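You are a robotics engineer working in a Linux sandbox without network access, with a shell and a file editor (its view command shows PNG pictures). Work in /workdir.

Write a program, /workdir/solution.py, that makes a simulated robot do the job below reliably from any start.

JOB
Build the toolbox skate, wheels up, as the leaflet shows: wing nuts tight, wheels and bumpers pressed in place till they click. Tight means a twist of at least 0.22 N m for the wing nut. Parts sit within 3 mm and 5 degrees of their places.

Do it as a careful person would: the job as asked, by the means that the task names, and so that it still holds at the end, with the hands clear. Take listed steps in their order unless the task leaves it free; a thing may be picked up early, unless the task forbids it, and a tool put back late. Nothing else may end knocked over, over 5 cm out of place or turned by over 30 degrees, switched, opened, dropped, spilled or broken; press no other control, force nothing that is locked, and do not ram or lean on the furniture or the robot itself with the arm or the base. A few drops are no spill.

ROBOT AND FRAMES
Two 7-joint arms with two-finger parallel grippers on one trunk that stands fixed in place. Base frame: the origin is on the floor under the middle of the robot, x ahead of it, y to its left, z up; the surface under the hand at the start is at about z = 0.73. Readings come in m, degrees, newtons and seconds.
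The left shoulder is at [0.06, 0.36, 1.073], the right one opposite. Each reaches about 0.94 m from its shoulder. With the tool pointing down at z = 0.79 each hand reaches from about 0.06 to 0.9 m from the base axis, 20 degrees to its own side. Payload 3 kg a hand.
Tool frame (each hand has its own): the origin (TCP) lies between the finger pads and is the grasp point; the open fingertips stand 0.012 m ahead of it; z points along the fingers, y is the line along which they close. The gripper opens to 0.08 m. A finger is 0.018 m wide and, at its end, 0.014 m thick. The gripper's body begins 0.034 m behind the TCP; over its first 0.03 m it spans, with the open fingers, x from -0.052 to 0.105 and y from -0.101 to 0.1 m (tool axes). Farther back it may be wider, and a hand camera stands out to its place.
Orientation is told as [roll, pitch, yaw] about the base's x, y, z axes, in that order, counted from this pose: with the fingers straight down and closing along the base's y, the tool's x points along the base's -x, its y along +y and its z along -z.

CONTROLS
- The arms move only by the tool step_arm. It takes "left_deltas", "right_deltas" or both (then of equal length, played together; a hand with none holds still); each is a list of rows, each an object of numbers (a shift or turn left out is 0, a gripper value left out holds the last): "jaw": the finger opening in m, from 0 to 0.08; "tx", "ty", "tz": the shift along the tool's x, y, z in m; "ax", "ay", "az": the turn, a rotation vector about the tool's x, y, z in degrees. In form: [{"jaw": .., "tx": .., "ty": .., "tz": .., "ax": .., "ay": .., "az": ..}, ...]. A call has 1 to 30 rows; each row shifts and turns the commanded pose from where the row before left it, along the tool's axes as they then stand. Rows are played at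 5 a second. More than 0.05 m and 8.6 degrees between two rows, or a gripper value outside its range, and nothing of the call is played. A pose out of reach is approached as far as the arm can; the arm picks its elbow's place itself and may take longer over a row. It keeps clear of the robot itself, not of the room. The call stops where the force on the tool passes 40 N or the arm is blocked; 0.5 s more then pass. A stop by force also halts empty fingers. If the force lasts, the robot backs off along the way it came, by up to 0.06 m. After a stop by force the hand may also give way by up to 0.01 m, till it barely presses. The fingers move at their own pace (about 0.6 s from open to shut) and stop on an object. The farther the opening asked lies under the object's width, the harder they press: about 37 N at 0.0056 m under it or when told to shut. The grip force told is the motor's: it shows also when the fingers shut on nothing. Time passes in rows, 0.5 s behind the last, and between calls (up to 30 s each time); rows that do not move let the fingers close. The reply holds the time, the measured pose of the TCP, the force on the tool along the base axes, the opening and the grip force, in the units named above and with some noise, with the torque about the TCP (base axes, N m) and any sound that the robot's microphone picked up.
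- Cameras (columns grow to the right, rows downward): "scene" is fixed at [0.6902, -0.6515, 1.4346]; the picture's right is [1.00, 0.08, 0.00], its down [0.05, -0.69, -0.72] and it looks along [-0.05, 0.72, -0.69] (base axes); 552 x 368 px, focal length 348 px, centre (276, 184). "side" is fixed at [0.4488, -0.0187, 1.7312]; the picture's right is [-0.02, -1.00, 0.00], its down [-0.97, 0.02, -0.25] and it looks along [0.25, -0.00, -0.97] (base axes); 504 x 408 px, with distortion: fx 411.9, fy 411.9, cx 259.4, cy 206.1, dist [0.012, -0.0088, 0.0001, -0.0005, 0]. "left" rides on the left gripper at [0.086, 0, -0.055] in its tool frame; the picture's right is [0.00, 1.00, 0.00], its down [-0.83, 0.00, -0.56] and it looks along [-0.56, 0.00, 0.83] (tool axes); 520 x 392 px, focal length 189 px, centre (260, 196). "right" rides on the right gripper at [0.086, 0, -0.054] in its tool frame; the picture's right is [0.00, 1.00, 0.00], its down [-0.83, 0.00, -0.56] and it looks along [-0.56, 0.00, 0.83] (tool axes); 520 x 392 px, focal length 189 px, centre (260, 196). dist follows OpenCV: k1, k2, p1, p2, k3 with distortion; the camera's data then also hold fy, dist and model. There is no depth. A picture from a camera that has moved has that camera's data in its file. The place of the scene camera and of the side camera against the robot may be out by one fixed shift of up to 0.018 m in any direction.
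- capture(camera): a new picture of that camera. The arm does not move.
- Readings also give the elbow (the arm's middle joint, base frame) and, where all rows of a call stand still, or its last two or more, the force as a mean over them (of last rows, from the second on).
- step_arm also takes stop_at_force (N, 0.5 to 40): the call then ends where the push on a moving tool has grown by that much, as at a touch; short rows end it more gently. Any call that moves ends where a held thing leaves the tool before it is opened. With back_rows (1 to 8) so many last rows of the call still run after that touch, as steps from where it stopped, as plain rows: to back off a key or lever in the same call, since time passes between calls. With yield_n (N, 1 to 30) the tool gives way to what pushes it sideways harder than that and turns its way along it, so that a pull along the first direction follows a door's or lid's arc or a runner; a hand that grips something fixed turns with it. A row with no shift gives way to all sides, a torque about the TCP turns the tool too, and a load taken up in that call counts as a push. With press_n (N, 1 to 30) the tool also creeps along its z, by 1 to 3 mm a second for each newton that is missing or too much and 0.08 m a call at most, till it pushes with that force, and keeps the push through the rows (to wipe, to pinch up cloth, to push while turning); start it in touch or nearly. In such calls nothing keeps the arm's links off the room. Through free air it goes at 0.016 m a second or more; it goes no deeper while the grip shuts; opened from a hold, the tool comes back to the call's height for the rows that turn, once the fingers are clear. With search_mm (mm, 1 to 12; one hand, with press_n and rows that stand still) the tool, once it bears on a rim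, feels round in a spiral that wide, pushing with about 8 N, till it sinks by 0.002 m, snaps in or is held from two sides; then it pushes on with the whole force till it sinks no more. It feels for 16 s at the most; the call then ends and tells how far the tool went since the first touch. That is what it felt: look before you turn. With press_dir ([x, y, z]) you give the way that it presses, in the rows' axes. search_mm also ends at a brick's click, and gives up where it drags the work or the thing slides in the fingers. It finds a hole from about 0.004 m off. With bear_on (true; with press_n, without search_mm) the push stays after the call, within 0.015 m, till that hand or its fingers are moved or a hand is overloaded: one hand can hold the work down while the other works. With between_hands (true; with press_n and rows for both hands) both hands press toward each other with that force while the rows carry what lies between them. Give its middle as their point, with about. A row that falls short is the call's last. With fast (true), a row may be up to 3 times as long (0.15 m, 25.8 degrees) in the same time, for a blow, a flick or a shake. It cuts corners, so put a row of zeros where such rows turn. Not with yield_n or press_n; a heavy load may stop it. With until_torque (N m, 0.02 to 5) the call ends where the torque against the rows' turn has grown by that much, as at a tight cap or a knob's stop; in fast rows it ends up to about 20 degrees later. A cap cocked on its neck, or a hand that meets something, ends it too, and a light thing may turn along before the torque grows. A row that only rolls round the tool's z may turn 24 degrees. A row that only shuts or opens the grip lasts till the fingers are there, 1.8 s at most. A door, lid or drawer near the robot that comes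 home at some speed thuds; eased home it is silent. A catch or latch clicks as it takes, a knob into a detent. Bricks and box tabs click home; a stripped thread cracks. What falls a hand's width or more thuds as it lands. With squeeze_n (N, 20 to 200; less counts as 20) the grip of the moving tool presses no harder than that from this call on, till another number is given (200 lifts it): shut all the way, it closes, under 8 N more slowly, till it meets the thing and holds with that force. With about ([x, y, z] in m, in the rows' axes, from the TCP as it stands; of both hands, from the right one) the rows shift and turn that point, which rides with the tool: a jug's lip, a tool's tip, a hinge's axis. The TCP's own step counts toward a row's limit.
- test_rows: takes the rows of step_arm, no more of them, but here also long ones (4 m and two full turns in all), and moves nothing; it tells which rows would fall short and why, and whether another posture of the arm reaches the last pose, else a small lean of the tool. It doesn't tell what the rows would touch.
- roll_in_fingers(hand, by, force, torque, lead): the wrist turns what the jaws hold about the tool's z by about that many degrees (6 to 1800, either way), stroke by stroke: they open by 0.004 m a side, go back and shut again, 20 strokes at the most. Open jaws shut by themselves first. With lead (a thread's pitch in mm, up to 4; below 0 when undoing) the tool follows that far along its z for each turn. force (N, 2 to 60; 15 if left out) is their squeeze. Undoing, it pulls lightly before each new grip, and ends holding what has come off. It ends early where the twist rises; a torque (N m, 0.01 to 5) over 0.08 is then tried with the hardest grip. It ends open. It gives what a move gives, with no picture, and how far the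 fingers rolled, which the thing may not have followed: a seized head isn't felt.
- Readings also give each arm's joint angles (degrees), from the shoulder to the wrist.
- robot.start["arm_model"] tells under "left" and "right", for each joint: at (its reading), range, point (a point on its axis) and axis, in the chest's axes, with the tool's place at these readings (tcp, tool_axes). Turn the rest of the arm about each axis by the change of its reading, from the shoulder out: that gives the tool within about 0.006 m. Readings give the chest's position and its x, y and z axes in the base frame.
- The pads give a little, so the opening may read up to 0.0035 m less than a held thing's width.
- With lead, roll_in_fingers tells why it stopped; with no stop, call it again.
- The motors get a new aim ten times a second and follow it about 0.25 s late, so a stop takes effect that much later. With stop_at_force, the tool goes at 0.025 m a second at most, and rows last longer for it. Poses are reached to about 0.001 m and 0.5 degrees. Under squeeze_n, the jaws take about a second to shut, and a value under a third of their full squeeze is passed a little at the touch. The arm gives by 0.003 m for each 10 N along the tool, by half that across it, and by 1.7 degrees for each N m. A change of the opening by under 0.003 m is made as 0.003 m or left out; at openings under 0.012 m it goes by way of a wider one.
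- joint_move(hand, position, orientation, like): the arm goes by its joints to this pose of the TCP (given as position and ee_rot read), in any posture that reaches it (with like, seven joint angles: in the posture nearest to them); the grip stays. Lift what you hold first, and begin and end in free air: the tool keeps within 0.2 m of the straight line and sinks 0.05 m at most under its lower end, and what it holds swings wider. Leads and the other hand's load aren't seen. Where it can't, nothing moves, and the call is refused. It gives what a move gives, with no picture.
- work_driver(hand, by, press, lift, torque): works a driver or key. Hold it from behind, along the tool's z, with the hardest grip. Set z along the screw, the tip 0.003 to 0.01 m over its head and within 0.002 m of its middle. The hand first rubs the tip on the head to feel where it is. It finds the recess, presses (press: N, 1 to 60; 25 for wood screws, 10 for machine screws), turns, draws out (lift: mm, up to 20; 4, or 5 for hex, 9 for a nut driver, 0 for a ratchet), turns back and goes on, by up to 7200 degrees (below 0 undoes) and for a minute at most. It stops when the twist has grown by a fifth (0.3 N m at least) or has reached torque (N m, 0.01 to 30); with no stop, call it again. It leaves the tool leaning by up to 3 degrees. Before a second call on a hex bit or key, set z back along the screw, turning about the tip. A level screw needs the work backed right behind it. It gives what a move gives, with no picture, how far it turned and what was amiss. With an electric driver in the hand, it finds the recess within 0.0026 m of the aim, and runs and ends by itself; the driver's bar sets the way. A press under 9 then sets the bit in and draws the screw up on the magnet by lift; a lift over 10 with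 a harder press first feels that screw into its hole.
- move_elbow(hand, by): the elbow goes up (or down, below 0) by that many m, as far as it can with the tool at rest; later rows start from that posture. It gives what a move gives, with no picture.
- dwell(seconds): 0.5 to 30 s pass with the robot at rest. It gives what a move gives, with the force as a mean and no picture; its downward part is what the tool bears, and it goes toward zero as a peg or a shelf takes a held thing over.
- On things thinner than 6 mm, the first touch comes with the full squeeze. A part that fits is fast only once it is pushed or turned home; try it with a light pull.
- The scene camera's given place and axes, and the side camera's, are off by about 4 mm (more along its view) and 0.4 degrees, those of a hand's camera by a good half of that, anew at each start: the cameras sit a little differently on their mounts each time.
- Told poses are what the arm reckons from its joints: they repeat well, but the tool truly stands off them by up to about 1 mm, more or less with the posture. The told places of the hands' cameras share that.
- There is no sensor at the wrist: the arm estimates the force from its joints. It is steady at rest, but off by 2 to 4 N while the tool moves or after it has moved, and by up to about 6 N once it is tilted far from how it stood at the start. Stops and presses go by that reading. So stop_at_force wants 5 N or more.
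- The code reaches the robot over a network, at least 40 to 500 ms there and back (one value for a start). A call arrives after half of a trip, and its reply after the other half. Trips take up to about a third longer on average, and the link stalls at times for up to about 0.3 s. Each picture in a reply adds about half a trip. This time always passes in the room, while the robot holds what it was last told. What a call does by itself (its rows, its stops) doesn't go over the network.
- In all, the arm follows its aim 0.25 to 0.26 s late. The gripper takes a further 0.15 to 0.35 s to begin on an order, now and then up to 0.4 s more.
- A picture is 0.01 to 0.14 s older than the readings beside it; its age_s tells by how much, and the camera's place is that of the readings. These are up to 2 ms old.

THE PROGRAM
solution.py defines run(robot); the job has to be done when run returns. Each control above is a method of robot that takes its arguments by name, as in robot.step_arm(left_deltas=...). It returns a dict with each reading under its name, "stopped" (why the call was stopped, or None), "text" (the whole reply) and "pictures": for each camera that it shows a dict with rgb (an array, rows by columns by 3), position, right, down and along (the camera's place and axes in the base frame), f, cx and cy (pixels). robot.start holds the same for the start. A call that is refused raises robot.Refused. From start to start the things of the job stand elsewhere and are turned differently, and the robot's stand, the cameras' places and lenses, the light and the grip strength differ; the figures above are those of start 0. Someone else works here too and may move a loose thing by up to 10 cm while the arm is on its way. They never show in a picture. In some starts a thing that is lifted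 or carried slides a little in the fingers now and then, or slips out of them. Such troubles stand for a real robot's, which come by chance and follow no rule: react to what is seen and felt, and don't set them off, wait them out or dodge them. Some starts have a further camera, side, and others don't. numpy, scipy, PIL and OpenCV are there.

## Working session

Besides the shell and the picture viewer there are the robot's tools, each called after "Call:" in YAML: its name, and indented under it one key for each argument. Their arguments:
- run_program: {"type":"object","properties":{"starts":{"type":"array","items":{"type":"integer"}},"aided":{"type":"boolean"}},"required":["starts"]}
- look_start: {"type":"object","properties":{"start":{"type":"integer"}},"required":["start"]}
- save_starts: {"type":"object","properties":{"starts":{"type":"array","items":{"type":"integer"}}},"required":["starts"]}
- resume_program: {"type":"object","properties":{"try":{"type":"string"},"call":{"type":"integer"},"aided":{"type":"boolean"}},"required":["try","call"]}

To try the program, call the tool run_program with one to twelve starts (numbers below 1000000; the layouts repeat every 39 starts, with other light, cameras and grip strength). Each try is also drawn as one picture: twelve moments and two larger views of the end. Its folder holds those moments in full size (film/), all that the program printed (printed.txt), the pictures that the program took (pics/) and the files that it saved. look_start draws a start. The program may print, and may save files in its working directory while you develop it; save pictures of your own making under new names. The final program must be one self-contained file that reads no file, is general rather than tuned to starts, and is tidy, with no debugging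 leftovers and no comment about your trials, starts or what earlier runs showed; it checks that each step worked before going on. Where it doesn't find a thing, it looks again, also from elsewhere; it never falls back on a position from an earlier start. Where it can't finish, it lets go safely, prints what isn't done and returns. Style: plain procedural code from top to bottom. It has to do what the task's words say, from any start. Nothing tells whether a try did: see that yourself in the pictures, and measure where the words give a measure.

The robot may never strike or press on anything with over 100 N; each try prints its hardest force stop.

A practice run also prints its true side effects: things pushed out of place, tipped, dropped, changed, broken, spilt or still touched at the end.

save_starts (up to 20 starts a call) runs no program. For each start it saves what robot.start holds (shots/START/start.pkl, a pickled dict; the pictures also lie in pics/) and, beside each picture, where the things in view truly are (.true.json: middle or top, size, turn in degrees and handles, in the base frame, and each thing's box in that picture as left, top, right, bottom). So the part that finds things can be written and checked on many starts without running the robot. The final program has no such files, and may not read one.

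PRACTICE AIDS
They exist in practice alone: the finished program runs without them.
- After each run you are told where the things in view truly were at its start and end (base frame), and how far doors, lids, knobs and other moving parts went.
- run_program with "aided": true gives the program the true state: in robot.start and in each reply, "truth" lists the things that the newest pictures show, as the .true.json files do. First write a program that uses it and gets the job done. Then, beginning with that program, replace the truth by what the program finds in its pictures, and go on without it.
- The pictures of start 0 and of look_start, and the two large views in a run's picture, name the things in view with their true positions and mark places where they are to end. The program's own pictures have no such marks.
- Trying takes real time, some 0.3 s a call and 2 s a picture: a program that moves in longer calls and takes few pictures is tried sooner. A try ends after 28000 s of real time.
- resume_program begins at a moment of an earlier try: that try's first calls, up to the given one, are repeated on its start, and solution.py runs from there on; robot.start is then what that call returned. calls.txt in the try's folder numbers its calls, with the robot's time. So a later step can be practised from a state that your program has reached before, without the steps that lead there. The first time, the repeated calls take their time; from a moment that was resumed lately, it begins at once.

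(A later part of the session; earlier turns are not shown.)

```bash
cd /workdir; cat src/f_plan.py; cat src/d_room.py
```

```text
# ---------------------------------------------------------------- choosing grips

def grip(centre, width, tilt=0, closing=0, back=0, mounts=False, base=np.eye(4)):
    """The tool's pose on a part: closing along its y, or turned from there, and tilted about that line."""
    pose = base @ frame(np.array(centre) * MM, pitch=tilt, yaw=closing) @ DOWN @ frame((0, 0, -back * MM))
    return dict(pose=pose, held=pose, width=width * MM, span=width * MM, mounts=mounts, slant=0.35, rough=False)


def tip_depth(tilt):
    """How far under the TCP the tilted fingers end (mm)."""
    return 12 * np.cos(np.radians(tilt)) + 9 * abs(np.sin(np.radians(tilt)))


def low_grip(width, tilt, closing=0, mounts=False, base=np.eye(4)):
    """A grip with the fingertips just over the part's foot."""
    return grip((0, 0, tip_depth(tilt) + 2.5), width, tilt, closing, 0, mounts, base)


def leaning_grip(tilt, closing, lean):
    """A grip on a fork's cheeks from one side, for more reach; the fork rights itself as the jaws shut."""
    straight_on = grip((0, 0, 20), 36, tilt, closing, mounts=True)
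    pose = frame((0, 0, 24.5 * MM), roll=lean) @ frame(pitch=tilt, yaw=closing) @ DOWN
    return dict(straight_on, pose=pose, span=42 * MM)


TILTS = (0, 8, -8, 16, -16, 24, -24, 32, -32, 40, -40, 48, -48)
GRIPS = {
    # By the cheeks, and by the tail of a fork that lies on its side.
    "fork": [grip((0, 0, 20), 36, tilt, closing, 4, abs(tilt) < 35) for closing in (0, 180) for tilt in TILTS]
    + [leaning_grip(tilt, closing, lean) for closing in (0, 180) for tilt in (0, 16, -16) for lean in (15, -15)]
    + [dict(grip((0, 0, 0), 3.5, 0, closing, base=frame((-0.042, 0.013 * side, 1.75 * MM), roll=-90 * side)),
            span=8 * MM, slant=0.6) for side in (1, -1) for closing in (0, 180)],
    # By the hub, by the wing tips, askew so that the jaws turn it, and by the wing tips of a nut on its side.
    "wing nut": [low_grip(17, tilt, 0, tilt == 0) for tilt in TILTS] + [low_grip(35, tilt, 90) for tilt in TILTS]
    + [dict(low_grip(17, tilt), pose=low_grip(17, tilt, closing)["pose"], span=26 * MM)
       for tilt in TILTS[:1] + TILTS[5:] for closing in (15, -15, 30, -30, 45, -45)]
    + [dict(grip((0, tip_depth(90 - tilt) - 6.8, 16.5 if tilt < 80 else 12), 29, k * tilt, k * 90), span=35 * MM)
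       for tilt in (40, 48, 56, 70, 90) for k in (1, -1)],
    # By the sides over the axle, and across the tread.
    "wheel": [grip((0, 0, 22.5), 23, closing=90, mounts=True, base=frame(pitch=90))]
    + [grip((0, 0, 0), 50, tilt, 0, 3, abs(tilt) > 75) for tilt in TILTS + (53, -53, 58, -58, 68, -68, 80, -80, 90)],
    # Across the rim, from a face and from the side.
    "bumper": [low_grip(34, tilt, 0, abs(tilt) < 35, frame((0, 0, -7 * MM))) for tilt in TILTS + (56, -56)]
    + [grip((0, 0, 0), 34, 90)],
}

# How to let go of a part: (cost, pose at that moment, pose it falls into, turns about the vertical).
# A cost of 20 or more means that it has to be turned over further.
RELEASES = {
    "fork": [(0, resting("fork"), resting("fork"), range(0, 360, 45))]
    + [(2, resting("fork", roll=55 * k, height=7), resting("fork"), range(0, 360, 90)) for k in (1, -1)]
    + [(6, resting("fork", pitch=55 * k), resting("fork"), range(0, 360, 90)) for k in (1, -1)],
    "wing nut": [(0, resting("wing nut"), resting("wing nut"), range(0, 180, 45)),
                 (2, resting("wing nut", roll=18), resting("wing nut"), range(0, 360, 60)),
                 (20, resting("wing nut", roll=90), resting("wing nut", roll=90), range(0, 360, 60))],
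    "wheel": [(cost, resting("wheel", pitch=pitch), resting("wheel", pitch=pitch), yaws)
              for cost, pitch, yaws in ((0, 90, range(0, 180, 30)), (20, 0, [0]))],
    "bumper": [(cost, resting("bumper", pitch=pitch), resting("bumper", pitch=pitch), yaws)
               for cost, pitch, yaws in ((0, 0, [0]), (20, 90, range(0, 180, 45)))],
}


def backed(pose, by):
    """The tool's pose on its way in: higher, with the pads staying in their planes."""
    return shifted(pose, unit((0, 0, 1) - pose[:3, 1] * pose[2, 1]) * by)


def squared(kind, pose):
    """The same part with its frame chosen, and small errors removed, so that the jaws can close level."""
    if kind in ("wheel", "bumper") and pose[2, 2] < 0:
        pose = pose @ frame(roll=180)
    tilt, heading = tilt_of(pose), np.degrees(np.arctan2(pose[1, 2], pose[0, 2]))
    if kind == "wing nut" and 65 < tilt < 115:
        return frame(pose[:3, 3], roll=90, yaw=heading + 90)
    if kind in ("fork", "wing nut"):
        return frame(pose[:3, 3], yaw=yaw_of(pose)) if tilt < 4 else pose
    tilt = next((level for level in (0, 90) if abs(tilt - level) < 5), tilt)
    return frame(pose[:3, 3], pitch=tilt, yaw=heading if tilt else 0)


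def grip_options(hand, kind, pose, room, among=None, purpose="take"):
    """For each grip with which the hand can take, put or mount a part at this pose: (cost, tool pose, jaw opening)."""
    threading = purpose == "mount" and kind == "wing nut"
    turned = pose @ (SPINS if threading else SYMMETRIES[kind])
    spin_now = state["reply"][hand + "_joint angles"][6]
    options = {}
    for number in range(len(GRIPS[kind])) if among is None else among:
        choice = state["grips"][kind][number]
        if purpose == "mount" and not choice["mounts"]:
            continue
        poses = turned @ choice["pose" if purpose == "take" else "held"]
        poses = poses[(poses[:, 2, 2] < -0.5) & (abs(poses[:, 2, 1]) < choice["slant"])]
        if not len(poses):
            continue
        spin = posture(hand, poses)[3]
        costs = (strain(hand, poses) + (180 - tilt_of(poses)) / (20 if purpose == "mount" else 30)
                 + 8 * np.minimum(abs(poses[:, 2, 1]), 0.35) + abs(spin - spin_now) / 400)
        if threading:
            middle = spin - 90 * state["spin sense"][hand]
            costs += strain(hand, poses @ frame(yaw=180)) + ((middle - np.mean(state["spin range"][hand])) / 40) ** 2
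        for i in np.argsort(costs):
            if costs[i] >= options.get(number, (np.inf,))[0]:
                break
            for spare, extra in ((12 * MM, 0), (7 * MM, 0.7)):
                opening = min(choice["span" if purpose == "take" else "width"] + spare, 0.08)
                way_in = [backed(poses[i], back) for back in ((0, 0.015, 0.03) if abs(poses[i, 2, 1]) > 0.05 else (0,))]
                gap = clearance(hand, np.array(way_in), hand_boxes(opening), room).min()
                cost = costs[i] + extra + max(5 * MM - gap, 0) / (2.5 * MM)
                if gap > 0.5 * MM and cost < options.get(number, (np.inf,))[0]:
                    options[number] = (cost, poses[i], opening)
                if gap > 3 * MM or gap < -3 * MM:
                    break
    return options


def free_spots(kind, room):
    """Places on the bare table, the roomiest and handiest first."""
    bare = state["table"] & (room["heights"] < TABLE + 1 * MM)
    free = cv2.distanceTransform(bare.astype(np.uint8), cv2.DIST_L2, 5) * CELL
    handy = norm((GRID - (state["deck"][0, 3] - 0.16, state["deck"][1, 3] / 2)) * (1, 0.6), axis=2)
    merit = (1 + np.minimum(free, 0.11) - 0.25 * handy) * (free > (0.07 if kind == "fork" else 0.05))
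    return peaks(merit, 14, 55, 0.5)


def plan_set_down(part, hand, takes, mounts):
    """Where to set a part down with one of the grips in takes, so that it is best taken again."""
    kind = part["kind"]
    room = make_room(things_about(part))
    spots = free_spots(kind, room)
    best = None
    for rank, release, rest, yaws in RELEASES[kind]:
        for order, (x, y) in enumerate(spots):
            if best and best["cost"] < rank + 0.25 * order + 3:
                break
            for yaw in yaws:
                place = frame((x, y, 0), yaw=yaw)
                puts = grip_options(hand, kind, place @ release, room, takes, "put")
                if not puts:
                    continue
                number = min(puts, key=lambda n: puts[n][0] + takes[n][0])
                cost = rank + 0.25 * order + puts[number][0] + takes[number][0]
                if best and cost > best["cost"]:
                    continue
                cost += onward_cost(kind, place @ rest, room, mounts) if rank < 20 else upending_cost(kind, place @ rest, room)
                if not best or cost < best["cost"]:
                    best = dict(cost=cost, part=part, hand=hand, grip=number, take=takes[number], put=puts[number],
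                                place=None, release=place @ release, rest=place @ rest)
    return best


def onward_cost(kind, pose, room, mounts):
    """What it costs to take a part from here and mount it."""
    costs = [15]
    for hand in HANDS:
        places = [options for (own, _), options in mounts.items() if own == hand]
        takes = grip_options(hand, kind, pose, room, {number for options in places for number in options})
        costs += [takes[n][0] + options[n][0] for options in places for n in options if n in takes]
    return min(costs)


def upending_cost(kind, pose, room):
    """What it costs to take a part from here with a grip tilted enough to turn it over."""
    steep = [n for n, choice in enumerate(GRIPS[kind]) if 0.55 < abs(choice["pose"][2, 2]) < 0.7]
    return min([15] + [option[0] for hand in HANDS for option in grip_options(hand, kind, pose, room, steep).values()])


def mount_options(kind):
    room = make_room(things_about())
    return {(hand, place): grip_options(hand, kind, state["deck"] @ PLACES[kind][place], room, purpose="mount")
            for hand in HANDS for place in range(4) if place not in state["mounted"][kind]}


# Points by which a part can be pinched (mm).
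PINCH_POINTS = {"fork": np.vstack([box((-8, 8), (-16.4, 16.4), (24, 33)), box((-60, -35), (-10, 10), [1.75])]),
                "wing nut": np.array([(0, 0, 6), (13, 0, 13), (-13, 0, 13)]),
                "wheel": box([0], [0], (-4, 4)), "bumper": box([0], [0], (-3, 3))}


def body_points(kind):
    """Points on a part's edges and all through it."""
    body = SHAPES[kind]
    grid = box(*(np.arange(low + 1 * MM, high, 3 * MM) for low, high in zip(body["corners"].min(0), body["corners"].max(0))))
    depth = np.min([(grid @ planes[:, :3].T + planes[:, 3]).max(1) for planes in body["planes"]], axis=0)
    points = np.vstack([body["samples"][:, :3], grid[(depth < 0) & (depth > -3 * MM)]])
    return points[np.unique(np.rint(points / (4 * MM)), axis=0, return_index=True)[1]]


def rate_pinches(hand, part, room, values):
    """Costs and tool poses of pinches. Each is given as tilt, lean, heading, the place of its pinch point
    between the jaws and their opening (mm), and the number of that point."""
    kind = part["kind"]
    _, lean, _, x, y, z, opening, number = values.T
    points = PINCH_POINTS[kind][number.astype(int)]
    poses = np.tile(np.eye(4), (len(values), 1, 1))
    poses[:, :3, :3] = Rotation.from_euler("yxz", values[:, :3], degrees=True).as_matrix() @ DOWN[:3, :3]
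    poses[:, :3, 3] = apply(part["pose"], points * MM) - (poses[:, :3, :3] @ values[:, 3:6, None])[..., 0] * MM
    costs = (strain(hand, poses) + (180 - tilt_of(poses)) / 30 + abs(lean) / 20 + (x / 5) ** 2 + abs(y) / 10
             + (np.maximum(z - 2, 0) / 5) ** 2 + opening / 80)
    _, closing, along = (part["pose"][:3, :3].T @ poses[:, :3, :3]).transpose(2, 1, 0)
    costs += 5 * abs(closing[2]) * norm(closing[:2], axis=0)
    if kind in ("fork", "wing nut"):
        costs += 4 * abs(closing[0] * closing[1]) + 20 * np.maximum(along[2] - 0.2, 0)
    if kind == "fork":  # It is taken by the faces of its sheet: the slanted edges would squeeze it out.
        costs[abs(np.where(points[:, 2] < 5, closing[2], closing[1])) < 0.74] = np.inf
    costs[(abs(x) > 7) | (abs(y) > opening / 2 - 2) | (z > 9.5) | (z < -6) | (opening > 80) | (opening < 14)
          | (abs(lean) > 33) | (tilt_of(poses) < 120)] = np.inf
    body = apply(part["pose"], body_points(kind))
    costs[np.flatnonzero(np.isfinite(costs))[2500:]] = np.inf
    for i in np.flatnonzero(np.isfinite(costs)):
        boxes = hand_boxes(opening[i] * MM)
        on_way_in = np.vstack([apply(inv(backed(poses[i], back)), body) for back in (0, 0.012, 0.024)])
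        gaps = np.array([box_gaps(boxes[:5], on_way_in).min(), clearance(hand, poses[i][None], boxes, room)[0]])
        costs[i] += np.maximum(4.5 * MM - gaps, 0).sum() / (1.5 * MM) + 100 * (gaps < (1 * MM, -8 * MM)).any()
    return costs, poses


def plan_pinch(part, mounts):
    """For a part that no usual grip suits: a rough pinch, found by a random search, to set it down in the open."""
    kind, room = part["kind"], make_room(things_about(part))
    chance = np.random.default_rng(len(state["failures"]) + state["searches"][kind])
    low, high = np.array([(-56, -33, 0, -6, -22, -4, 18, 0), (56, 33, 360, 6, 22, 9, 80, len(PINCH_POINTS[kind]))])
    for hand in sorted(HANDS, key=lambda hand: norm(state["shoulder"][hand] - part["pose"][:3, 3])):
        values = chance.uniform(low, high, (60000, 8))
        for spread in np.linspace(0.15, 0.02, 20):
            best = values[np.argsort(rate_pinches(hand, part, room, values)[0])[:25]]
            near = np.repeat(best, 14, axis=0) + chance.normal(size=(350, 8)) * spread * (110, 50, 110, 12, 44, 13, 50, 0)
            values = np.vstack([best, near])
        cost, pose, opening = min(zip(*rate_pinches(hand, part, room, values), values[:, 6] * MM), key=lambda pinch: pinch[0])
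        if cost < 100:
            on_part = inv(squared(kind, part["pose"])) @ pose
            state["grips"][kind].append(dict(pose=on_part, held=on_part, width=opening - 9 * MM, mounts=False, slant=0.6, rough=True))
            plan = plan_set_down(part, hand, {len(state["grips"][kind]) - 1: (cost, pose, opening)}, mounts)
            if plan:
                return plan
    return None


def plan_among(parts, mounts):
    """The best errand with one of these parts: straight to a place, or else to a better spot on the table."""
    direct, indirect = [], []
    for part in parts:
        room, failed = make_room(things_about(part)), failures_at(part)
        for hand in HANDS:
            takes = {n: (cost + 3 * failed.count((hand, n)), *rest) for n, (cost, *rest)
                     in grip_options(hand, part["kind"], squared(part["kind"], part["pose"]), room).items()}
            extra = 2 * len(failed) + 20 * max(0.45 - part["score"], 0) + 0.5 * parked(hand)
            if takes:
                indirect.append((min(option[0] for option in takes.values()) + extra, extra, part, hand, takes))
            for (own, place), puts in mounts.items():
                sole = not mounts[HANDS[hand == "left"], place]
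                way = distance(part["pose"], state["deck"] @ PLACES[part["kind"]][place])
                direct += [dict(cost=takes[n][0] + puts[n][0] + extra - 1.5 * sole + 2 * way, part=part, hand=hand, grip=n,
                                take=takes[n], put=puts[n], place=place) for n in puts if own == hand and n in takes]
    best = min(direct, key=lambda plan: plan["cost"], default=None)
    for least, extra, part, hand, takes in sorted(indirect, key=lambda item: item[0])[:3]:
        if not best or best["cost"] > least + 5.5:
            plan = plan_set_down(part, hand, takes, mounts)
            if plan and (not best or plan["cost"] + extra + 3.5 < best["cost"]):
                best = dict(plan, cost=plan["cost"] + extra + 3.5)
    return best


def plan_next(kind):
    """The next errand for a kind. Parts that fell on the deck come first, as they may be in the way;
    then far parts, while the arms can still reach low over the deck."""
    mounts = mount_options(kind)
    parts = [part for part in state["loose"] if part["kind"] == kind]
    fresh = [part for part in parts if len(failures_at(part)) < 3]
    fallen = [part for part in fresh if over_deck(middle_of(kind, part["pose"]), 0)]
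    far = [part for part in fresh if all(norm((part["pose"][:3, 3] - state["shoulder"][hand])[:2]) > 0.8 for hand in HANDS)]
    for some in (fallen, far, fresh, parts) if any(mounts.values()) else ():
        plan = plan_among(some, mounts) if some is not parts else None
        for part in some:
            plan = plan or plan_pinch(part, mounts)
        if plan:
            return plan
    return None


def plan_clearing(kind):
    """An errand that takes a loose part of another kind out of the way of this kind's parts and places."""
    points = [middle_of(kind, part["pose"]) for part in state["loose"] if part["kind"] == kind]
    points += [(state["deck"] @ PLACES[kind][i])[:3, 3] for i in range(4) if i not in state["mounted"][kind]]
    others = [(norm(points - middle_of(part["kind"], part["pose"]), axis=1).min(), part)
              for part in state["loose"] if part["kind"] != kind]
    for apart, part in sorted(others, key=lambda item: item[0]):
        plan = apart < 0.09 and (plan_among([part], {}) or plan_pinch(part, {}))
        if plan:
            return plan
    return None


# ---------------------------------------------------------------- reach and clearance

UPPER_ARM, FOREARM, FOREARM_BEND = 0.3266, 0.3928, np.radians(12.1)
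WRIST_BACK, WRIST_ASIDE, LINK_RADIUS = 0.207, 0.088, 0.058
FULL_STRETCH = 0.716

# The hand's body as boxes in the tool frame (mm): palm, side box, camera in three steps, its rod, flange.
BODY = [((-21, 21), (-102, 102), (-100, -34)), ((-52, -21), (-18, 18), (-82, -43)),
        ((74, 91), (-15, 15), (-76, -44)), ((91, 100), (-15, 15), (-78, -52)), ((100, 109), (-15, 15), (-78, -61)),
        ((21, 90), (-8, 8), (-90, -58)), ((-62, 62), (-62, 62), (-160, -105))]


def posture(hand, poses):
    """For tool poses, with the elbow up: the arm's stretch, its last three joint angles, points on its links."""
    shoulder = state["shoulder"][hand]
    z = poses[:, :3, 2]
    back = poses[:, :3, 3] - WRIST_BACK * z
    forearm = unit(back - shoulder)
    for _ in range(6):
        outward = unit(forearm - z * (forearm * z).sum(1, keepdims=True))
        wrist = back - WRIST_ASIDE * outward
        stretch = norm(wrist - shoulder, axis=1)
        line = unit(wrist - shoulder)
        across = unit(np.cross((0, 0, 1), line))
        cosine = (stretch ** 2 + FOREARM ** 2 - UPPER_ARM ** 2) / (2 * stretch * FOREARM)
        dip = (np.arccos(np.clip(cosine, -1, 1)) + FOREARM_BEND)[:, None]
        forearm = line * np.cos(dip) + np.cross(across, line) * np.sin(dip)
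    hinge = np.cross(outward, z)
    roll = np.arctan2((np.cross(across, hinge) * forearm).sum(1), (across * hinge).sum(1))
    bend = np.arccos(np.clip((forearm * z).sum(1), -1, 1))
    spin = np.arctan2(-(poses[:, :3, 1] * outward).sum(1), -(poses[:, :3, 0] * outward).sum(1))
    spin = np.degrees(spin) * state["spin sense"][hand]
    lowest = np.mean(state["spin range"][hand]) - 180
    links = np.stack([back, wrist, wrist + 0.07 * hinge, wrist - 0.07 * hinge, wrist - 0.12 * forearm,
                      wrist - 0.24 * forearm], 1)
    return stretch, np.degrees(roll), np.degrees(bend), (spin - lowest) % 360 + lowest, links


def strain(hand, poses):
    """What these tool poses cost the arm; infinite where it can't take them."""
    stretch, roll, bend, spin, _ = posture(hand, poses)
    low, high = state["spin range"][hand]
    spare = np.minimum(spin - low, high - spin)
    able = (stretch < FULL_STRETCH) & (stretch > 0.27) & (abs(roll) < 115) & (bend > 14) & (bend < 170) & (spare > 7)
    cost = ((np.maximum(stretch - 0.68, 0) / 0.02) ** 2 + np.maximum(abs(roll) - 45, 0) / 40 + np.maximum(30 - bend, 0) / 15
            + np.maximum(25 - spare, 0) / 15)
    return np.where(able, cost, np.inf)


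def things_about(without=None):
    things = [(name, state[name]) for name in ("deck", "tray", "leaflet") if state[name] is not None]
    return things + known_parts(without)


def make_room(things):
    """What the hands must keep off: a map of heights, and points on the things' edges."""
    heights = np.where(state["clutter"], TABLE + 35 * MM, TABLE).astype(np.float32)
    rim = state["clutter"] & (cv2.erode(state["clutter"].astype(np.uint8), disc(1)) == 0)
    points = [np.c_[GRID[rim], heights[rim]][::2]]
    for kind, pose in things:
        samples = SHAPES[kind]["samples"]
        placed = apply(pose, samples[:, :3])
        points.append(placed[np.unique(np.rint(placed / (4 * MM)), axis=0, return_index=True)[1]])
        for corners, planes in zip(solids_at(kind, pose), SHAPES[kind]["planes"]):
            planes = planes @ inv(pose)
            (i, j), (k, m) = cell_of(corners.min(0)), cell_of(corners.max(0)) + 1
            rise = np.where(abs(planes[:, 2]) < 1e-6, 1e-6, planes[:, 2])
            level = -(GRID[i:k, j:m] @ planes[:, :2].T + planes[:, 3]) / rise
            top, bottom = np.where(rise > 0, level, np.inf).min(2), np.where(rise < 0, level, -np.inf).max(2)
            heights[i:k, j:m] = np.maximum(heights[i:k, j:m], np.where(top >= bottom, top, 0))
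    return dict(heights=heights, points=np.vstack(points).astype(np.float32))


def cell_of(points):
    return np.clip(np.rint((points[..., :2] - GRID[0, 0]) / CELL).astype(int), 0, np.array(GRID.shape[:2]) - 1)


def height_over(room, points):
    cells = cell_of(points)
    return points[..., 2] - room["heights"][cells[..., 0], cells[..., 1]]


def box_gaps(boxes, points):
    """The least distance of the points from each box; below zero inside."""
    outside = abs(points[:, None] - boxes.mean(2)) - np.diff(boxes)[..., 0] / 2
    return (norm(np.maximum(outside, 0), axis=2) + np.minimum(outside.max(2), 0)).min(0, initial=1)


def hand_boxes(opening, held=None):
    """The hand as boxes in the tool frame (m): four for the fingers, then its body and what it holds."""
    half = opening / 2 / MM
    fingers = [((-x, x), sorted((k * half, k * (half + thick))), z) for k in (1, -1)
               for x, thick, z in ((9, 14, (-9, 12)), (12, 24, (-34, -9)))]
    boxes = np.array(fingers + BODY) * MM
    if held is not None:
        corners = apply(inv(held["grip"]), SHAPES[held["kind"]]["corners"])
        boxes = np.vstack([boxes, [np.c_[corners.min(0), corners.max(0)]]])
    return boxes


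def clearance(hand, poses, boxes, room):
    """The room left round hand and arm at each tool pose (m), less what their outline may be off by."""
    corners = np.array([box(*sides) for sides in boxes])
    links = posture(hand, poses)[4]
    gaps = []
    for pose, centres in zip(poses, links):
        near = room["points"][norm(room["points"] - pose[:3, 3], axis=1) < 0.22]
        beside = box_gaps(boxes, apply(inv(pose), near))
        above = height_over(room, apply(pose, corners)).min(1)
        arm = min(norm(room["points"][::3, None] - centres, axis=2).min(), height_over(room, centres).min())
        gaps.append(min(beside[:4].min(), 5 * above[:4].min(), beside[4:].min() - 2 * MM, above[4:].min() - 2 * MM,
                        arm - LINK_RADIUS - 5 * MM))
    return np.array(gaps)
```

```bash
cd /workdir; cat w/sub.py w/logger.py w/tail.py w/lg.py w/fs.py w/pic.py; ls runs | tail -20
```

```text
def sub(f,a,b,n=1):
    f='/workdir/src/'+f;s=open(f).read();assert s.count(a)>=1,(f,a);assert n!=1 or s.count(a)==1,('many',f,a);open(f,'w').write(s.replace(a,b))
def fn(f,name,new):
    import re
    f='/workdir/src/'+f;s=open(f).read();i=s.index('def '+name+'(');m=re.search(r'\n\n\n(?=\S)',s[i:]);j=i+m.start() if m else len(s.rstrip('\n'))
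    open(f,'w').write(s[:i]+new.strip('\n')+s[j:])


import pickle as _pk, zlib as _zl
class Logged:
    def __init__(s, robot):
        s.r = robot; s.start = robot.start; s.Refused = robot.Refused; s.n = 0; s.f = open('log.pkl', 'wb')
        s.put('start', {}, robot.start)
    def put(s, name, k, r):
        r = dict(r); r.pop('text', None) if name == 'capture' else None
        r['pictures'] = {c: dict(p, rgb=cv2.imencode('.png', p['rgb'])[1]) for c, p in (r.get('pictures') or {}).items() if c in HANDS}
        _pk.dump((s.n, name, k, r), s.f); s.f.flush()
    def note(s, what):
        _pk.dump((s.n, 'note', _zl.compress(_pk.dumps(what)), {}), s.f); s.f.flush()
    def __getattr__(s, name):
        def f(**k):
            r = getattr(s.r, name)(**k); s.n += 1; s.put(name, k, r); return r
        return f


def note(*words):
    def f(w):
        if isinstance(w, (float, np.floating)): return '%.2f' % w
        if isinstance(w, (np.ndarray, tuple, list)) and len(w) and isinstance(w[0], (float, np.floating)):
            return '[' + ' '.join(('%.3f' if words[0] in ('PLAN', 'spot') else '%.1f') % x for x in w) + ']'
        return str(w).replace('\n', ' ')[:70]
    print('%d %.0fs' % (state['robot'].n, state['reply']['time_s']), *map(f, words), file=state['robot'].txt, flush=True)
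    if words[0] in ('PLAN', 'FAILED', 'LOOK'):
        state['robot'].note({k: v for k, v in state.items() if k not in ('robot', 'reply', 'bare')})
    if words[0] in ('FAILED', 'LOOK'):
        state['robot'].bad += 1
        if state['robot'].bad > MAXBAD: raise SystemExit('too many failures')


MAXBAD = 14
_run = run
def run(robot):
    robot = Logged(robot); robot.txt = open('notes.txt', 'w'); robot.bad = 0
    try: _run(robot)
    except SystemExit as e: print(e)
    print({k: len(v) for k, v in state['mounted'].items()}, 'failures', robot.bad)
exec(open('dev.py').read())
run=sys.argv[1];a,b=int(sys.argv[2]),int(sys.argv[3])
L=readlog(run)
for n,name,k,r in L:
    if not a<=n<=b or name in('note',): continue
    if name=='capture': print(n,'capture',k['camera'],r.get('time_s'));continue
    if name=='start': continue
    h='left' if ('left_deltas' in k or k.get('hand')=='left') else 'right'
    rows=k.get(h+'_deltas',[])
    o={x:y for x,y in k.items() if 'deltas' not in x}
    j=[round(x['jaw'],4) for x in rows if 'jaw' in x]
    print(n,'%.1f'%r['time_s'],name[:4],h[0],len(rows),j or '',o or '',np.array(r[h+'_position']),np.round(r[h+'_ee_rot']),'F',np.round(r[h+'_force']),'T',np.round(r[h+'_torque'],2),'w',r[h+'_gripper_width'],r[h+'_finger_force'],'J',np.round(r[h+'_joint angles']).astype(int) if len(sys.argv)>4 else '',(r['stopped'] or '')[:90],r.get('heard') or '')
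exec(open('dev.py').read())
for d in sys.argv[1:]:
    for n,name,k,r in readlog(d):
        s=r.get('stopped')
        if s and not any(w in s for w in('as much as was asked','torque grew','it sank')): print(d,n,name,{x:y for x,y in k.items() if 'deltas' not in x},s[:200])
        if r.get('heard') and r['heard']!='snap': print(d,n,'HEARD',r['heard'])
exec(open('dev.py').read())
ims=[]
for a in sys.argv[1:]:
    d,ns=a.split(':');L=readlog(d)
    for n in ns.split(','):
        e=[e for e in L if e[0]==int(n) and e[1]=='capture'][0];im=e[3]['pictures'][e[2]['camera']]['rgb'].copy();cv2.putText(im,d[4:]+':'+n,(5,18),0,.55,(255,0,0),2);ims.append(im)
sheet(ims,min(3,len(ims)))
013_start42
013_start62
013_start66
013_start74
014_start2
014_start3
014_start5
014_start56
014_start62
014_start63
014_start66
014_start74
015_start101
015_start105
015_start113
015_start116
015_start80
015_start81
015_start82
015_start88
```

```bash
cd /workdir; grep -n -B3 -A6 "wheel over [1-9][0-9]" runs/015_start80/notes.txt runs/015_start113/notes.txt | cut -c1-200; grep -h "in hand" runs/015_*/notes.txt | awk '{k=$5; s=$6; if(k=="wing"){s=$7}; print k, s}' | sort | awk '{a[$1]=a[$1]" "$2} END{for(k in a) print k, a[k]}'
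```

```text
runs/015_start80/notes.txt-215-372 1110s deck [0.7 0.4] [-0.8 -1.3 0.1]
runs/015_start80/notes.txt-216-374 1111s in hand wheel 0.90 [-0.1 -0.0 0.0 0.0 -0.1 0.1] 0.91 [-0.2 -0.1 0.1 0.0 -0.3 0.1]
runs/015_start80/notes.txt-217-374 1111s deck [0.6 0.4] [-0.1 -1.3 0.4]
runs/015_start80/notes.txt:218:378 1116s wheel over 18.27
runs/015_start80/notes.txt-219-381 1118s in hand wheel 0.88 [0.1 0.1 0.1 0.0 -0.5 0.0] 0.91 [-0.2 0.0 0.4 0.0 -1.6 0.0]
runs/015_start80/notes.txt-220-381 1118s deck [0.6 0.4] [0.5 -1.1 0.4]
runs/015_start80/notes.txt:221:383 1122s wheel over 25.17
runs/015_start80/notes.txt-222-386 1124s in hand wheel 0.90 [0.0 -0.0 0.2 0.0 -0.7 0.0] 0.91 [-0.2 -0.0 0.3 0.0 -1.3 0.0]
runs/015_start80/notes.txt-223-386 1124s deck [0.7 0.4] [-0.1 -1.3 0.3]
runs/015_start80/notes.txt-224-389 1129s wheel over 1.06
runs/015_start80/notes.txt-225-390 1132s press 1.26 snap [-5.7 1.3 5.3]
runs/015_start80/notes.txt-226-392 1135s deck [0.7 0.5] [-0.4 -1.1 0.4]
runs/015_start80/notes.txt-227-392 1135s seat wheel 0.73 [-2.6 -1.2 0.0]
--
runs/015_start113/notes.txt-204-352 1008s deck [0.7 0.4] [0.3 0.0 -0.2]
runs/015_start113/notes.txt-205-354 1010s in hand wheel 0.88 [-0.0 -0.0 -0.0 0.0 0.1 -0.0] 0.90 [0.3 0.0 -0.3 0.0 0.6 0.0]
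runs/015_start113/notes.txt-206-354 1010s deck [0.7 0.4] [-0.4 -0.2 -0.3]
runs/015_start113/notes.txt:207:355 1013s wheel over 14.93
runs/015_start113/notes.txt-208-358 1016s in hand wheel 0.85 [-0.1 0.0 0.2 0.0 0.6 -0.0] 0.89 [-0.0 0.0 0.2 -0.0 1.4 -0.0]
runs/015_start113/notes.txt-209-358 1016s deck [0.7 0.4] [0.6 -0.2 -0.3]
runs/015_start113/notes.txt-210-362 1022s wheel over 1.97
runs/015_start113/notes.txt-211-363 1024s press 1.97 snap [-1.1 0.7 -1.0]
runs/015_start113/notes.txt-212-365 1027s deck [0.7 0.5] [-0.1 -0.0 -0.2]
runs/015_start113/notes.txt-213-365 1027s seat wheel 0.67 [-0.8 -0.0 0.0]
wheel  0.53 0.55 0.59 0.59 0.61 0.63 0.64 0.64 0.64 0.66 0.68 0.68 0.68 0.69 0.69 0.70 0.70 0.70 0.70 0.70 0.71 0.71 0.71 0.72 0.73 0.74 0.74 0.75 0.75 0.75 0.75 0.75 0.75 0.76 0.82 0.84 0.84 0.85 0.85 0.85 0.86 0.86 0.87 0.87 0.88 0.88 0.88 0.88 0.89 0.89 0.89 0.89 0.89 0.90 0.90 0.90 0.90 0.90 0.90 0.91 0.91 0.91 0.91 0.92 0.92 0.92 0.94 0.94 0.95 0.95 0.96 0.96 0.96 0.96 0.96 0.96
bumper  0.60 0.60 0.60 0.65 0.68 0.69 0.69 0.72 0.72 0.74 0.74 0.75 0.75 0.75 0.76 0.77 0.77 0.77 0.78 0.78 0.78 0.78 0.79 0.79 0.79 0.80 0.80 0.80 0.81 0.82 0.83 0.83 0.85 0.86
wing  0.20 0.25 0.37 0.39 0.40 0.40 0.41 0.41 0.41 0.44 0.66 0.66 0.67 0.69 0.70 0.70 0.70 0.70 0.70 0.71 0.72 0.72 0.72 0.72 0.73 0.73 0.73 0.74 0.74 0.74 0.74 0.74 0.74 0.75 0.75 0.75 0.76 0.76 0.76 0.76 0.76 0.77 0.77 0.77 0.78 0.78 0.78 0.79 0.79 0.82
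fork  0.66 0.72 0.79 0.82 0.83 0.83 0.84 0.84 0.85 0.85 0.85 0.86 0.86 0.87 0.88 0.88 0.88 0.88 0.88 0.89 0.89 0.89 0.89 0.90 0.91 0.91 0.91 0.92 0.92 0.92 0.92 0.92 0.94 0.95
```

```bash
cd /workdir/w; python3 lg.py 015_start80 370 392 j 2>&1 | cut -c1-260; python3 lg.py 015_start113 352 364 j | cut -c1-260; grep -n "in hand wing nut 0.[234]" ../runs/015_*/notes.txt | cut -c1-200
```

```text
370 1104.2 step r 1 [0.0]  [0.458  0.0978 0.758 ] [ 0. -0. 59.] F [ 0.  1. -0.] T [-0.01  0.04  0.01] w 0.0486 30.2 J [ 57  40  -7 112  10  28 -17]  
371 1109.6 step r 23   [ 0.686  -0.1237  0.8168] [  0.   0. 180.] F [-0.  1. -1.] T [ 0.05  0.12 -0.05] w 0.0486 30.3 J [  10   41   12   99  -12   42 -152]  
372 capture right None
373 1110.8 step r 1   [ 0.6841 -0.1256  0.8149] [ -0.  -4. 180.] F [-1.  0.  0.] T [ 0.16 -0.14 -0.13] w 0.0486 30.8 J [   8   43   14   95  -10   48 -154]  
374 capture right None
375 1112.0 step r 1   [ 0.6859 -0.1251  0.815 ] [  1.  -4. 179.] F [-2.  0. -1.] T [-0.01 -0.13  0.01] w 0.0486 29.7 J [   9   43   13   95  -11   48 -153]  
376 1112.9 step r 1   [ 0.6852 -0.1264  0.8155] [ -0.  -4. 180.] F [-2.  0. -1.] T [ 0.16 -0.01 -0.35] w 0.0486 30.1 J [   8   43   14   95  -11   48 -154]  
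377 1113.7 step r 1   [ 0.6857 -0.1254  0.8154] [ -0.  -4. 180.] F [-2. -0. -1.] T [ 0.07  0.02 -0.23] w 0.0486 30.2 J [   8   43   14   95  -11   48 -154]  
378 1116.3 step r 14  {'stop_at_force': 8} [ 0.6844 -0.1258  0.7937] [ -0.  -4. 180.] F [-6.  1. -0.] T [-0.11 -0.16 -0.03] w 0.0486 30.0 J [   8   45   14   94  -11   46 -153] stopped in row 10 (right hand): the force on the tool changed by as much as was ask
379 1117.3 step r 2   [ 0.6862 -0.1252  0.8058] [  0.  -4. 179.] F [-1. -1. -1.] T [ 0.16 -0.19 -0.09] w 0.0486 29.9 J [   8   44   14   95  -11   46 -153]  
380 1118.2 step r 1   [ 0.6856 -0.1239  0.8149] [  0.  -4. 180.] F [-2.  1. -2.] T [ 0.02 -0.16  0.08] w 0.0486 30.1 J [   8   43   14   95  -11   47 -153]  
381 capture right None
382 1119.4 step r 1   [ 0.6861 -0.1254  0.8158] [  0.  -4. 180.] F [-2.  1. -1.] T [ 0.11 -0.35  0.21] w 0.0486 29.9 J [   8   43   14   95  -11   47 -153]  
383 1121.7 step r 14  {'stop_at_force': 8} [ 0.6861 -0.1249  0.8005] [ -0.  -4. 180.] F [-2.  1. -0.] T [ 0.1  -0.3   0.08] w 0.0486 29.7 J [   8   44   14   95  -12   46 -153] stopped in row 8 (right hand): the force on the tool changed by as much as was aske
384 1122.5 step r 1   [ 0.6868 -0.1252  0.8056] [   0.   -4. -180.] F [-2.  0. -1.] T [-0.01 -0.16  0.06] w 0.0486 30.0 J [   8   44   14   94  -12   47 -153]  
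385 1123.5 step r 1   [ 0.6852 -0.1246  0.8146] [  0.  -4. 179.] F [-1.  0. -2.] T [ 0.09 -0.1  -0.13] w 0.0486 30.4 J [   8   43   14   96  -12   46 -152]  
386 capture right None
387 1124.8 step r 1   [ 0.6851 -0.1246  0.8151] [ -0.  -3. 180.] F [-2.  1. -1.] T [-0.03 -0.29 -0.24] w 0.0486 30.1 J [   8   43   14   96  -11   46 -153]  
388 1125.7 step r 1   [ 0.6853 -0.126   0.8148] [  0.  -3. 180.] F [-2.  1. -1.] T [-0.03 -0.2  -0.11] w 0.0486 29.3 J [   8   42   14   96  -12   45 -153]  
389 1129.4 step r 14  {'stop_at_force': 8} [ 0.6837 -0.1254  0.7762] [  0.  -3. 180.] F [0. 1. 1.] T [-0.01  0.08  0.24] w 0.0486 30.0 J [   9   47   13   95  -13   43 -152] stopped in row 14 (right hand): the force on the tool changed by as much as was asked;
390 1131.5 step r 9  {'stop_at_force': 22} [ 0.6827 -0.1252  0.7764] [  0.  -3. 180.] F [-6.  1.  5.] T [-0.05  0.09  0.07] w 0.0486 30.4 J [   8   47   13   95  -13   43 -152] stopped in row 7 (right hand): the force on the tool changed by as much as was aske
391 1134.6 step r 6 [0.062]  [ 0.685  -0.1263  0.8206] [  0.  -3. 180.] F [-3.  0. -0.] T [ 0.16 -0.2   0.07] w 0.0616 0.1 J [   7   42   15   96  -12   46 -152]  
392 capture right None
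352 capture left None
353 1009.9 step l 1   [ 0.6304 -0.0744  0.8146] [  0.  -5. 179.] F [-3. -1. -2.] T [ 0.23 -0.43  0.08] w 0.0486 31.2 J [  31   51    8   79   -3   54 -143]  
354 capture left None
355 1013.4 step l 14  {'stop_at_force': 8} [ 0.6313 -0.0751  0.7895] [  0.  -5. 180.] F [ 1. -0. -1.] T [ 0.2  -0.22  0.01] w 0.0486 31.0 J [  32   54    6   78   -2   53 -143] stopped in row 11 (left hand): the force on the tool changed by as much as was aske
356 1014.5 step l 2   [ 0.6283 -0.0744  0.8036] [ -0.  -5. 179.] F [-1. -2. -2.] T [ 0.34 -0.27 -0.3 ] w 0.0485 31.0 J [  32   52    6   79   -3   54 -143]  
357 1015.5 step l 1   [ 0.63   -0.0736  0.8145] [ -0.  -6. 179.] F [-3. -2. -1.] T [ 0.38 -0.44 -0.24] w 0.0485 31.0 J [  32   51    7   79   -2   55 -143]  
358 capture left None
359 1016.8 step l 1   [ 0.6308 -0.075   0.8152] [  0.  -6. 179.] F [-3. -2. -2.] T [ 0.32 -0.43 -0.13] w 0.0485 30.9 J [  31   51    7   78   -2   55 -143]  
360 1017.7 step l 1   [ 0.6304 -0.0739  0.8147] [ -0.  -6. 179.] F [-3. -1. -0.] T [ 0.26 -0.56 -0.12] w 0.0485 30.5 J [  32   51    7   78   -2   56 -143]  
361 1018.7 step l 1   [ 0.6306 -0.075   0.8147] [  0.  -6. 179.] F [-3. -3. -1.] T [ 0.39 -0.42 -0.09] w 0.0485 30.9 J [  31   51    7   78   -2   55 -144]  
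362 1022.2 step l 14  {'stop_at_force': 8} [ 0.6316 -0.0748  0.7764] [  0.  -6. 179.] F [ 1. -2.  2.] T [ 0.35 -0.29  0.26] w 0.0486 30.8 J [  31   56    7   76   -3   53 -143]  
363 1024.5 step l 10  {'stop_at_force': 22} [ 0.6326 -0.0747  0.7764] [  0.  -6. 179.] F [-1.  1. -1.] T [ 0.12 -0.29  0.17] w 0.0486 31.2 J [  31   56    7   76   -3   53 -143] stopped in row 8 (left hand): the force on the tool changed by as much as was aske
364 1026.8 step l 6 [0.062]  [ 0.6307 -0.0745  0.8212] [  0.  -6. 179.] F [-3.  0. -2.] T [ 0.12 -0.45 -0.05] w 0.0616 0.1 J [  31   51    8   78   -3   56 -143]  
../runs/015_start113/notes.txt:140:245 714s in hand wing nut 0.41 [1.6 -0.6 0.2 0.0 -0.1 -3.4] 0.41 [1.2 -0.7 0.6 0.0 -0.5 -3.5]
../runs/015_start113/notes.txt:145:255 732s in hand wing nut 0.44 [1.3 -0.2 0.1 -0.0 0.0 0.1] 0.46 [0.5 -0.3 0.9 -0.0 0.3 0.2]
../runs/015_start113/notes.txt:150:265 745s in hand wing nut 0.40 [0.6 -0.6 0.1 0.0 -0.0 -2.1] 0.41 [0.3 -0.7 0.2 0.0 1.1 -2.7]
../runs/015_start80/notes.txt:143:255 773s in hand wing nut 0.20 [2.2 -0.1 0.1 0.0 -0.0 -0.1] 0.39 [12.2 -0.1 8.1 0.0 -3.2 0.6]
../runs/015_start81/notes.txt:102:180 525s in hand wing nut 0.40 [2.4 -0.1 0.2 -0.0 0.0 7.7] 0.49 [2.2 -0.2 0.5 -0.1 -1.2 13.7]
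../runs/015_start81/notes.txt:107:190 544s in hand wing nut 0.41 [0.9 -0.1 0.1 -0.0 -0.1 -2.3] 0.44 [11.7 -0.2 -6.9 -0.1 -8.0 -1.2]
../runs/015_start81/notes.txt:131:230 680s in hand wing nut 0.37 [0.1 -0.4 0.0 0.0 0.0 0.2] 0.36 [-0.2 -0.4 0.4 0.0 1.4 0.2]
../runs/015_start82/notes.txt:76:150 443s in hand wing nut 0.41 [0.3 0.2 0.0 -0.0 0.1 -1.1] 0.81 [-0.2 0.3 3.5 -0.0 -0.9 -0.8]
../runs/015_start88/notes.txt:53:102 270s in hand wing nut 0.25 [1.1 0.3 0.0 -0.0 -0.0 0.9] 0.46 [-1.3 0.0 3.7 -0.0 -0.2 -0.4]
../runs/015_start88/notes.txt:56:104 274s in hand wing nut 0.39 [0.2 0.4 -0.1 -0.0 -0.0 2.2] 0.42 [1.8 0.2 -1.2 -0.0 -0.5 3.1]
```

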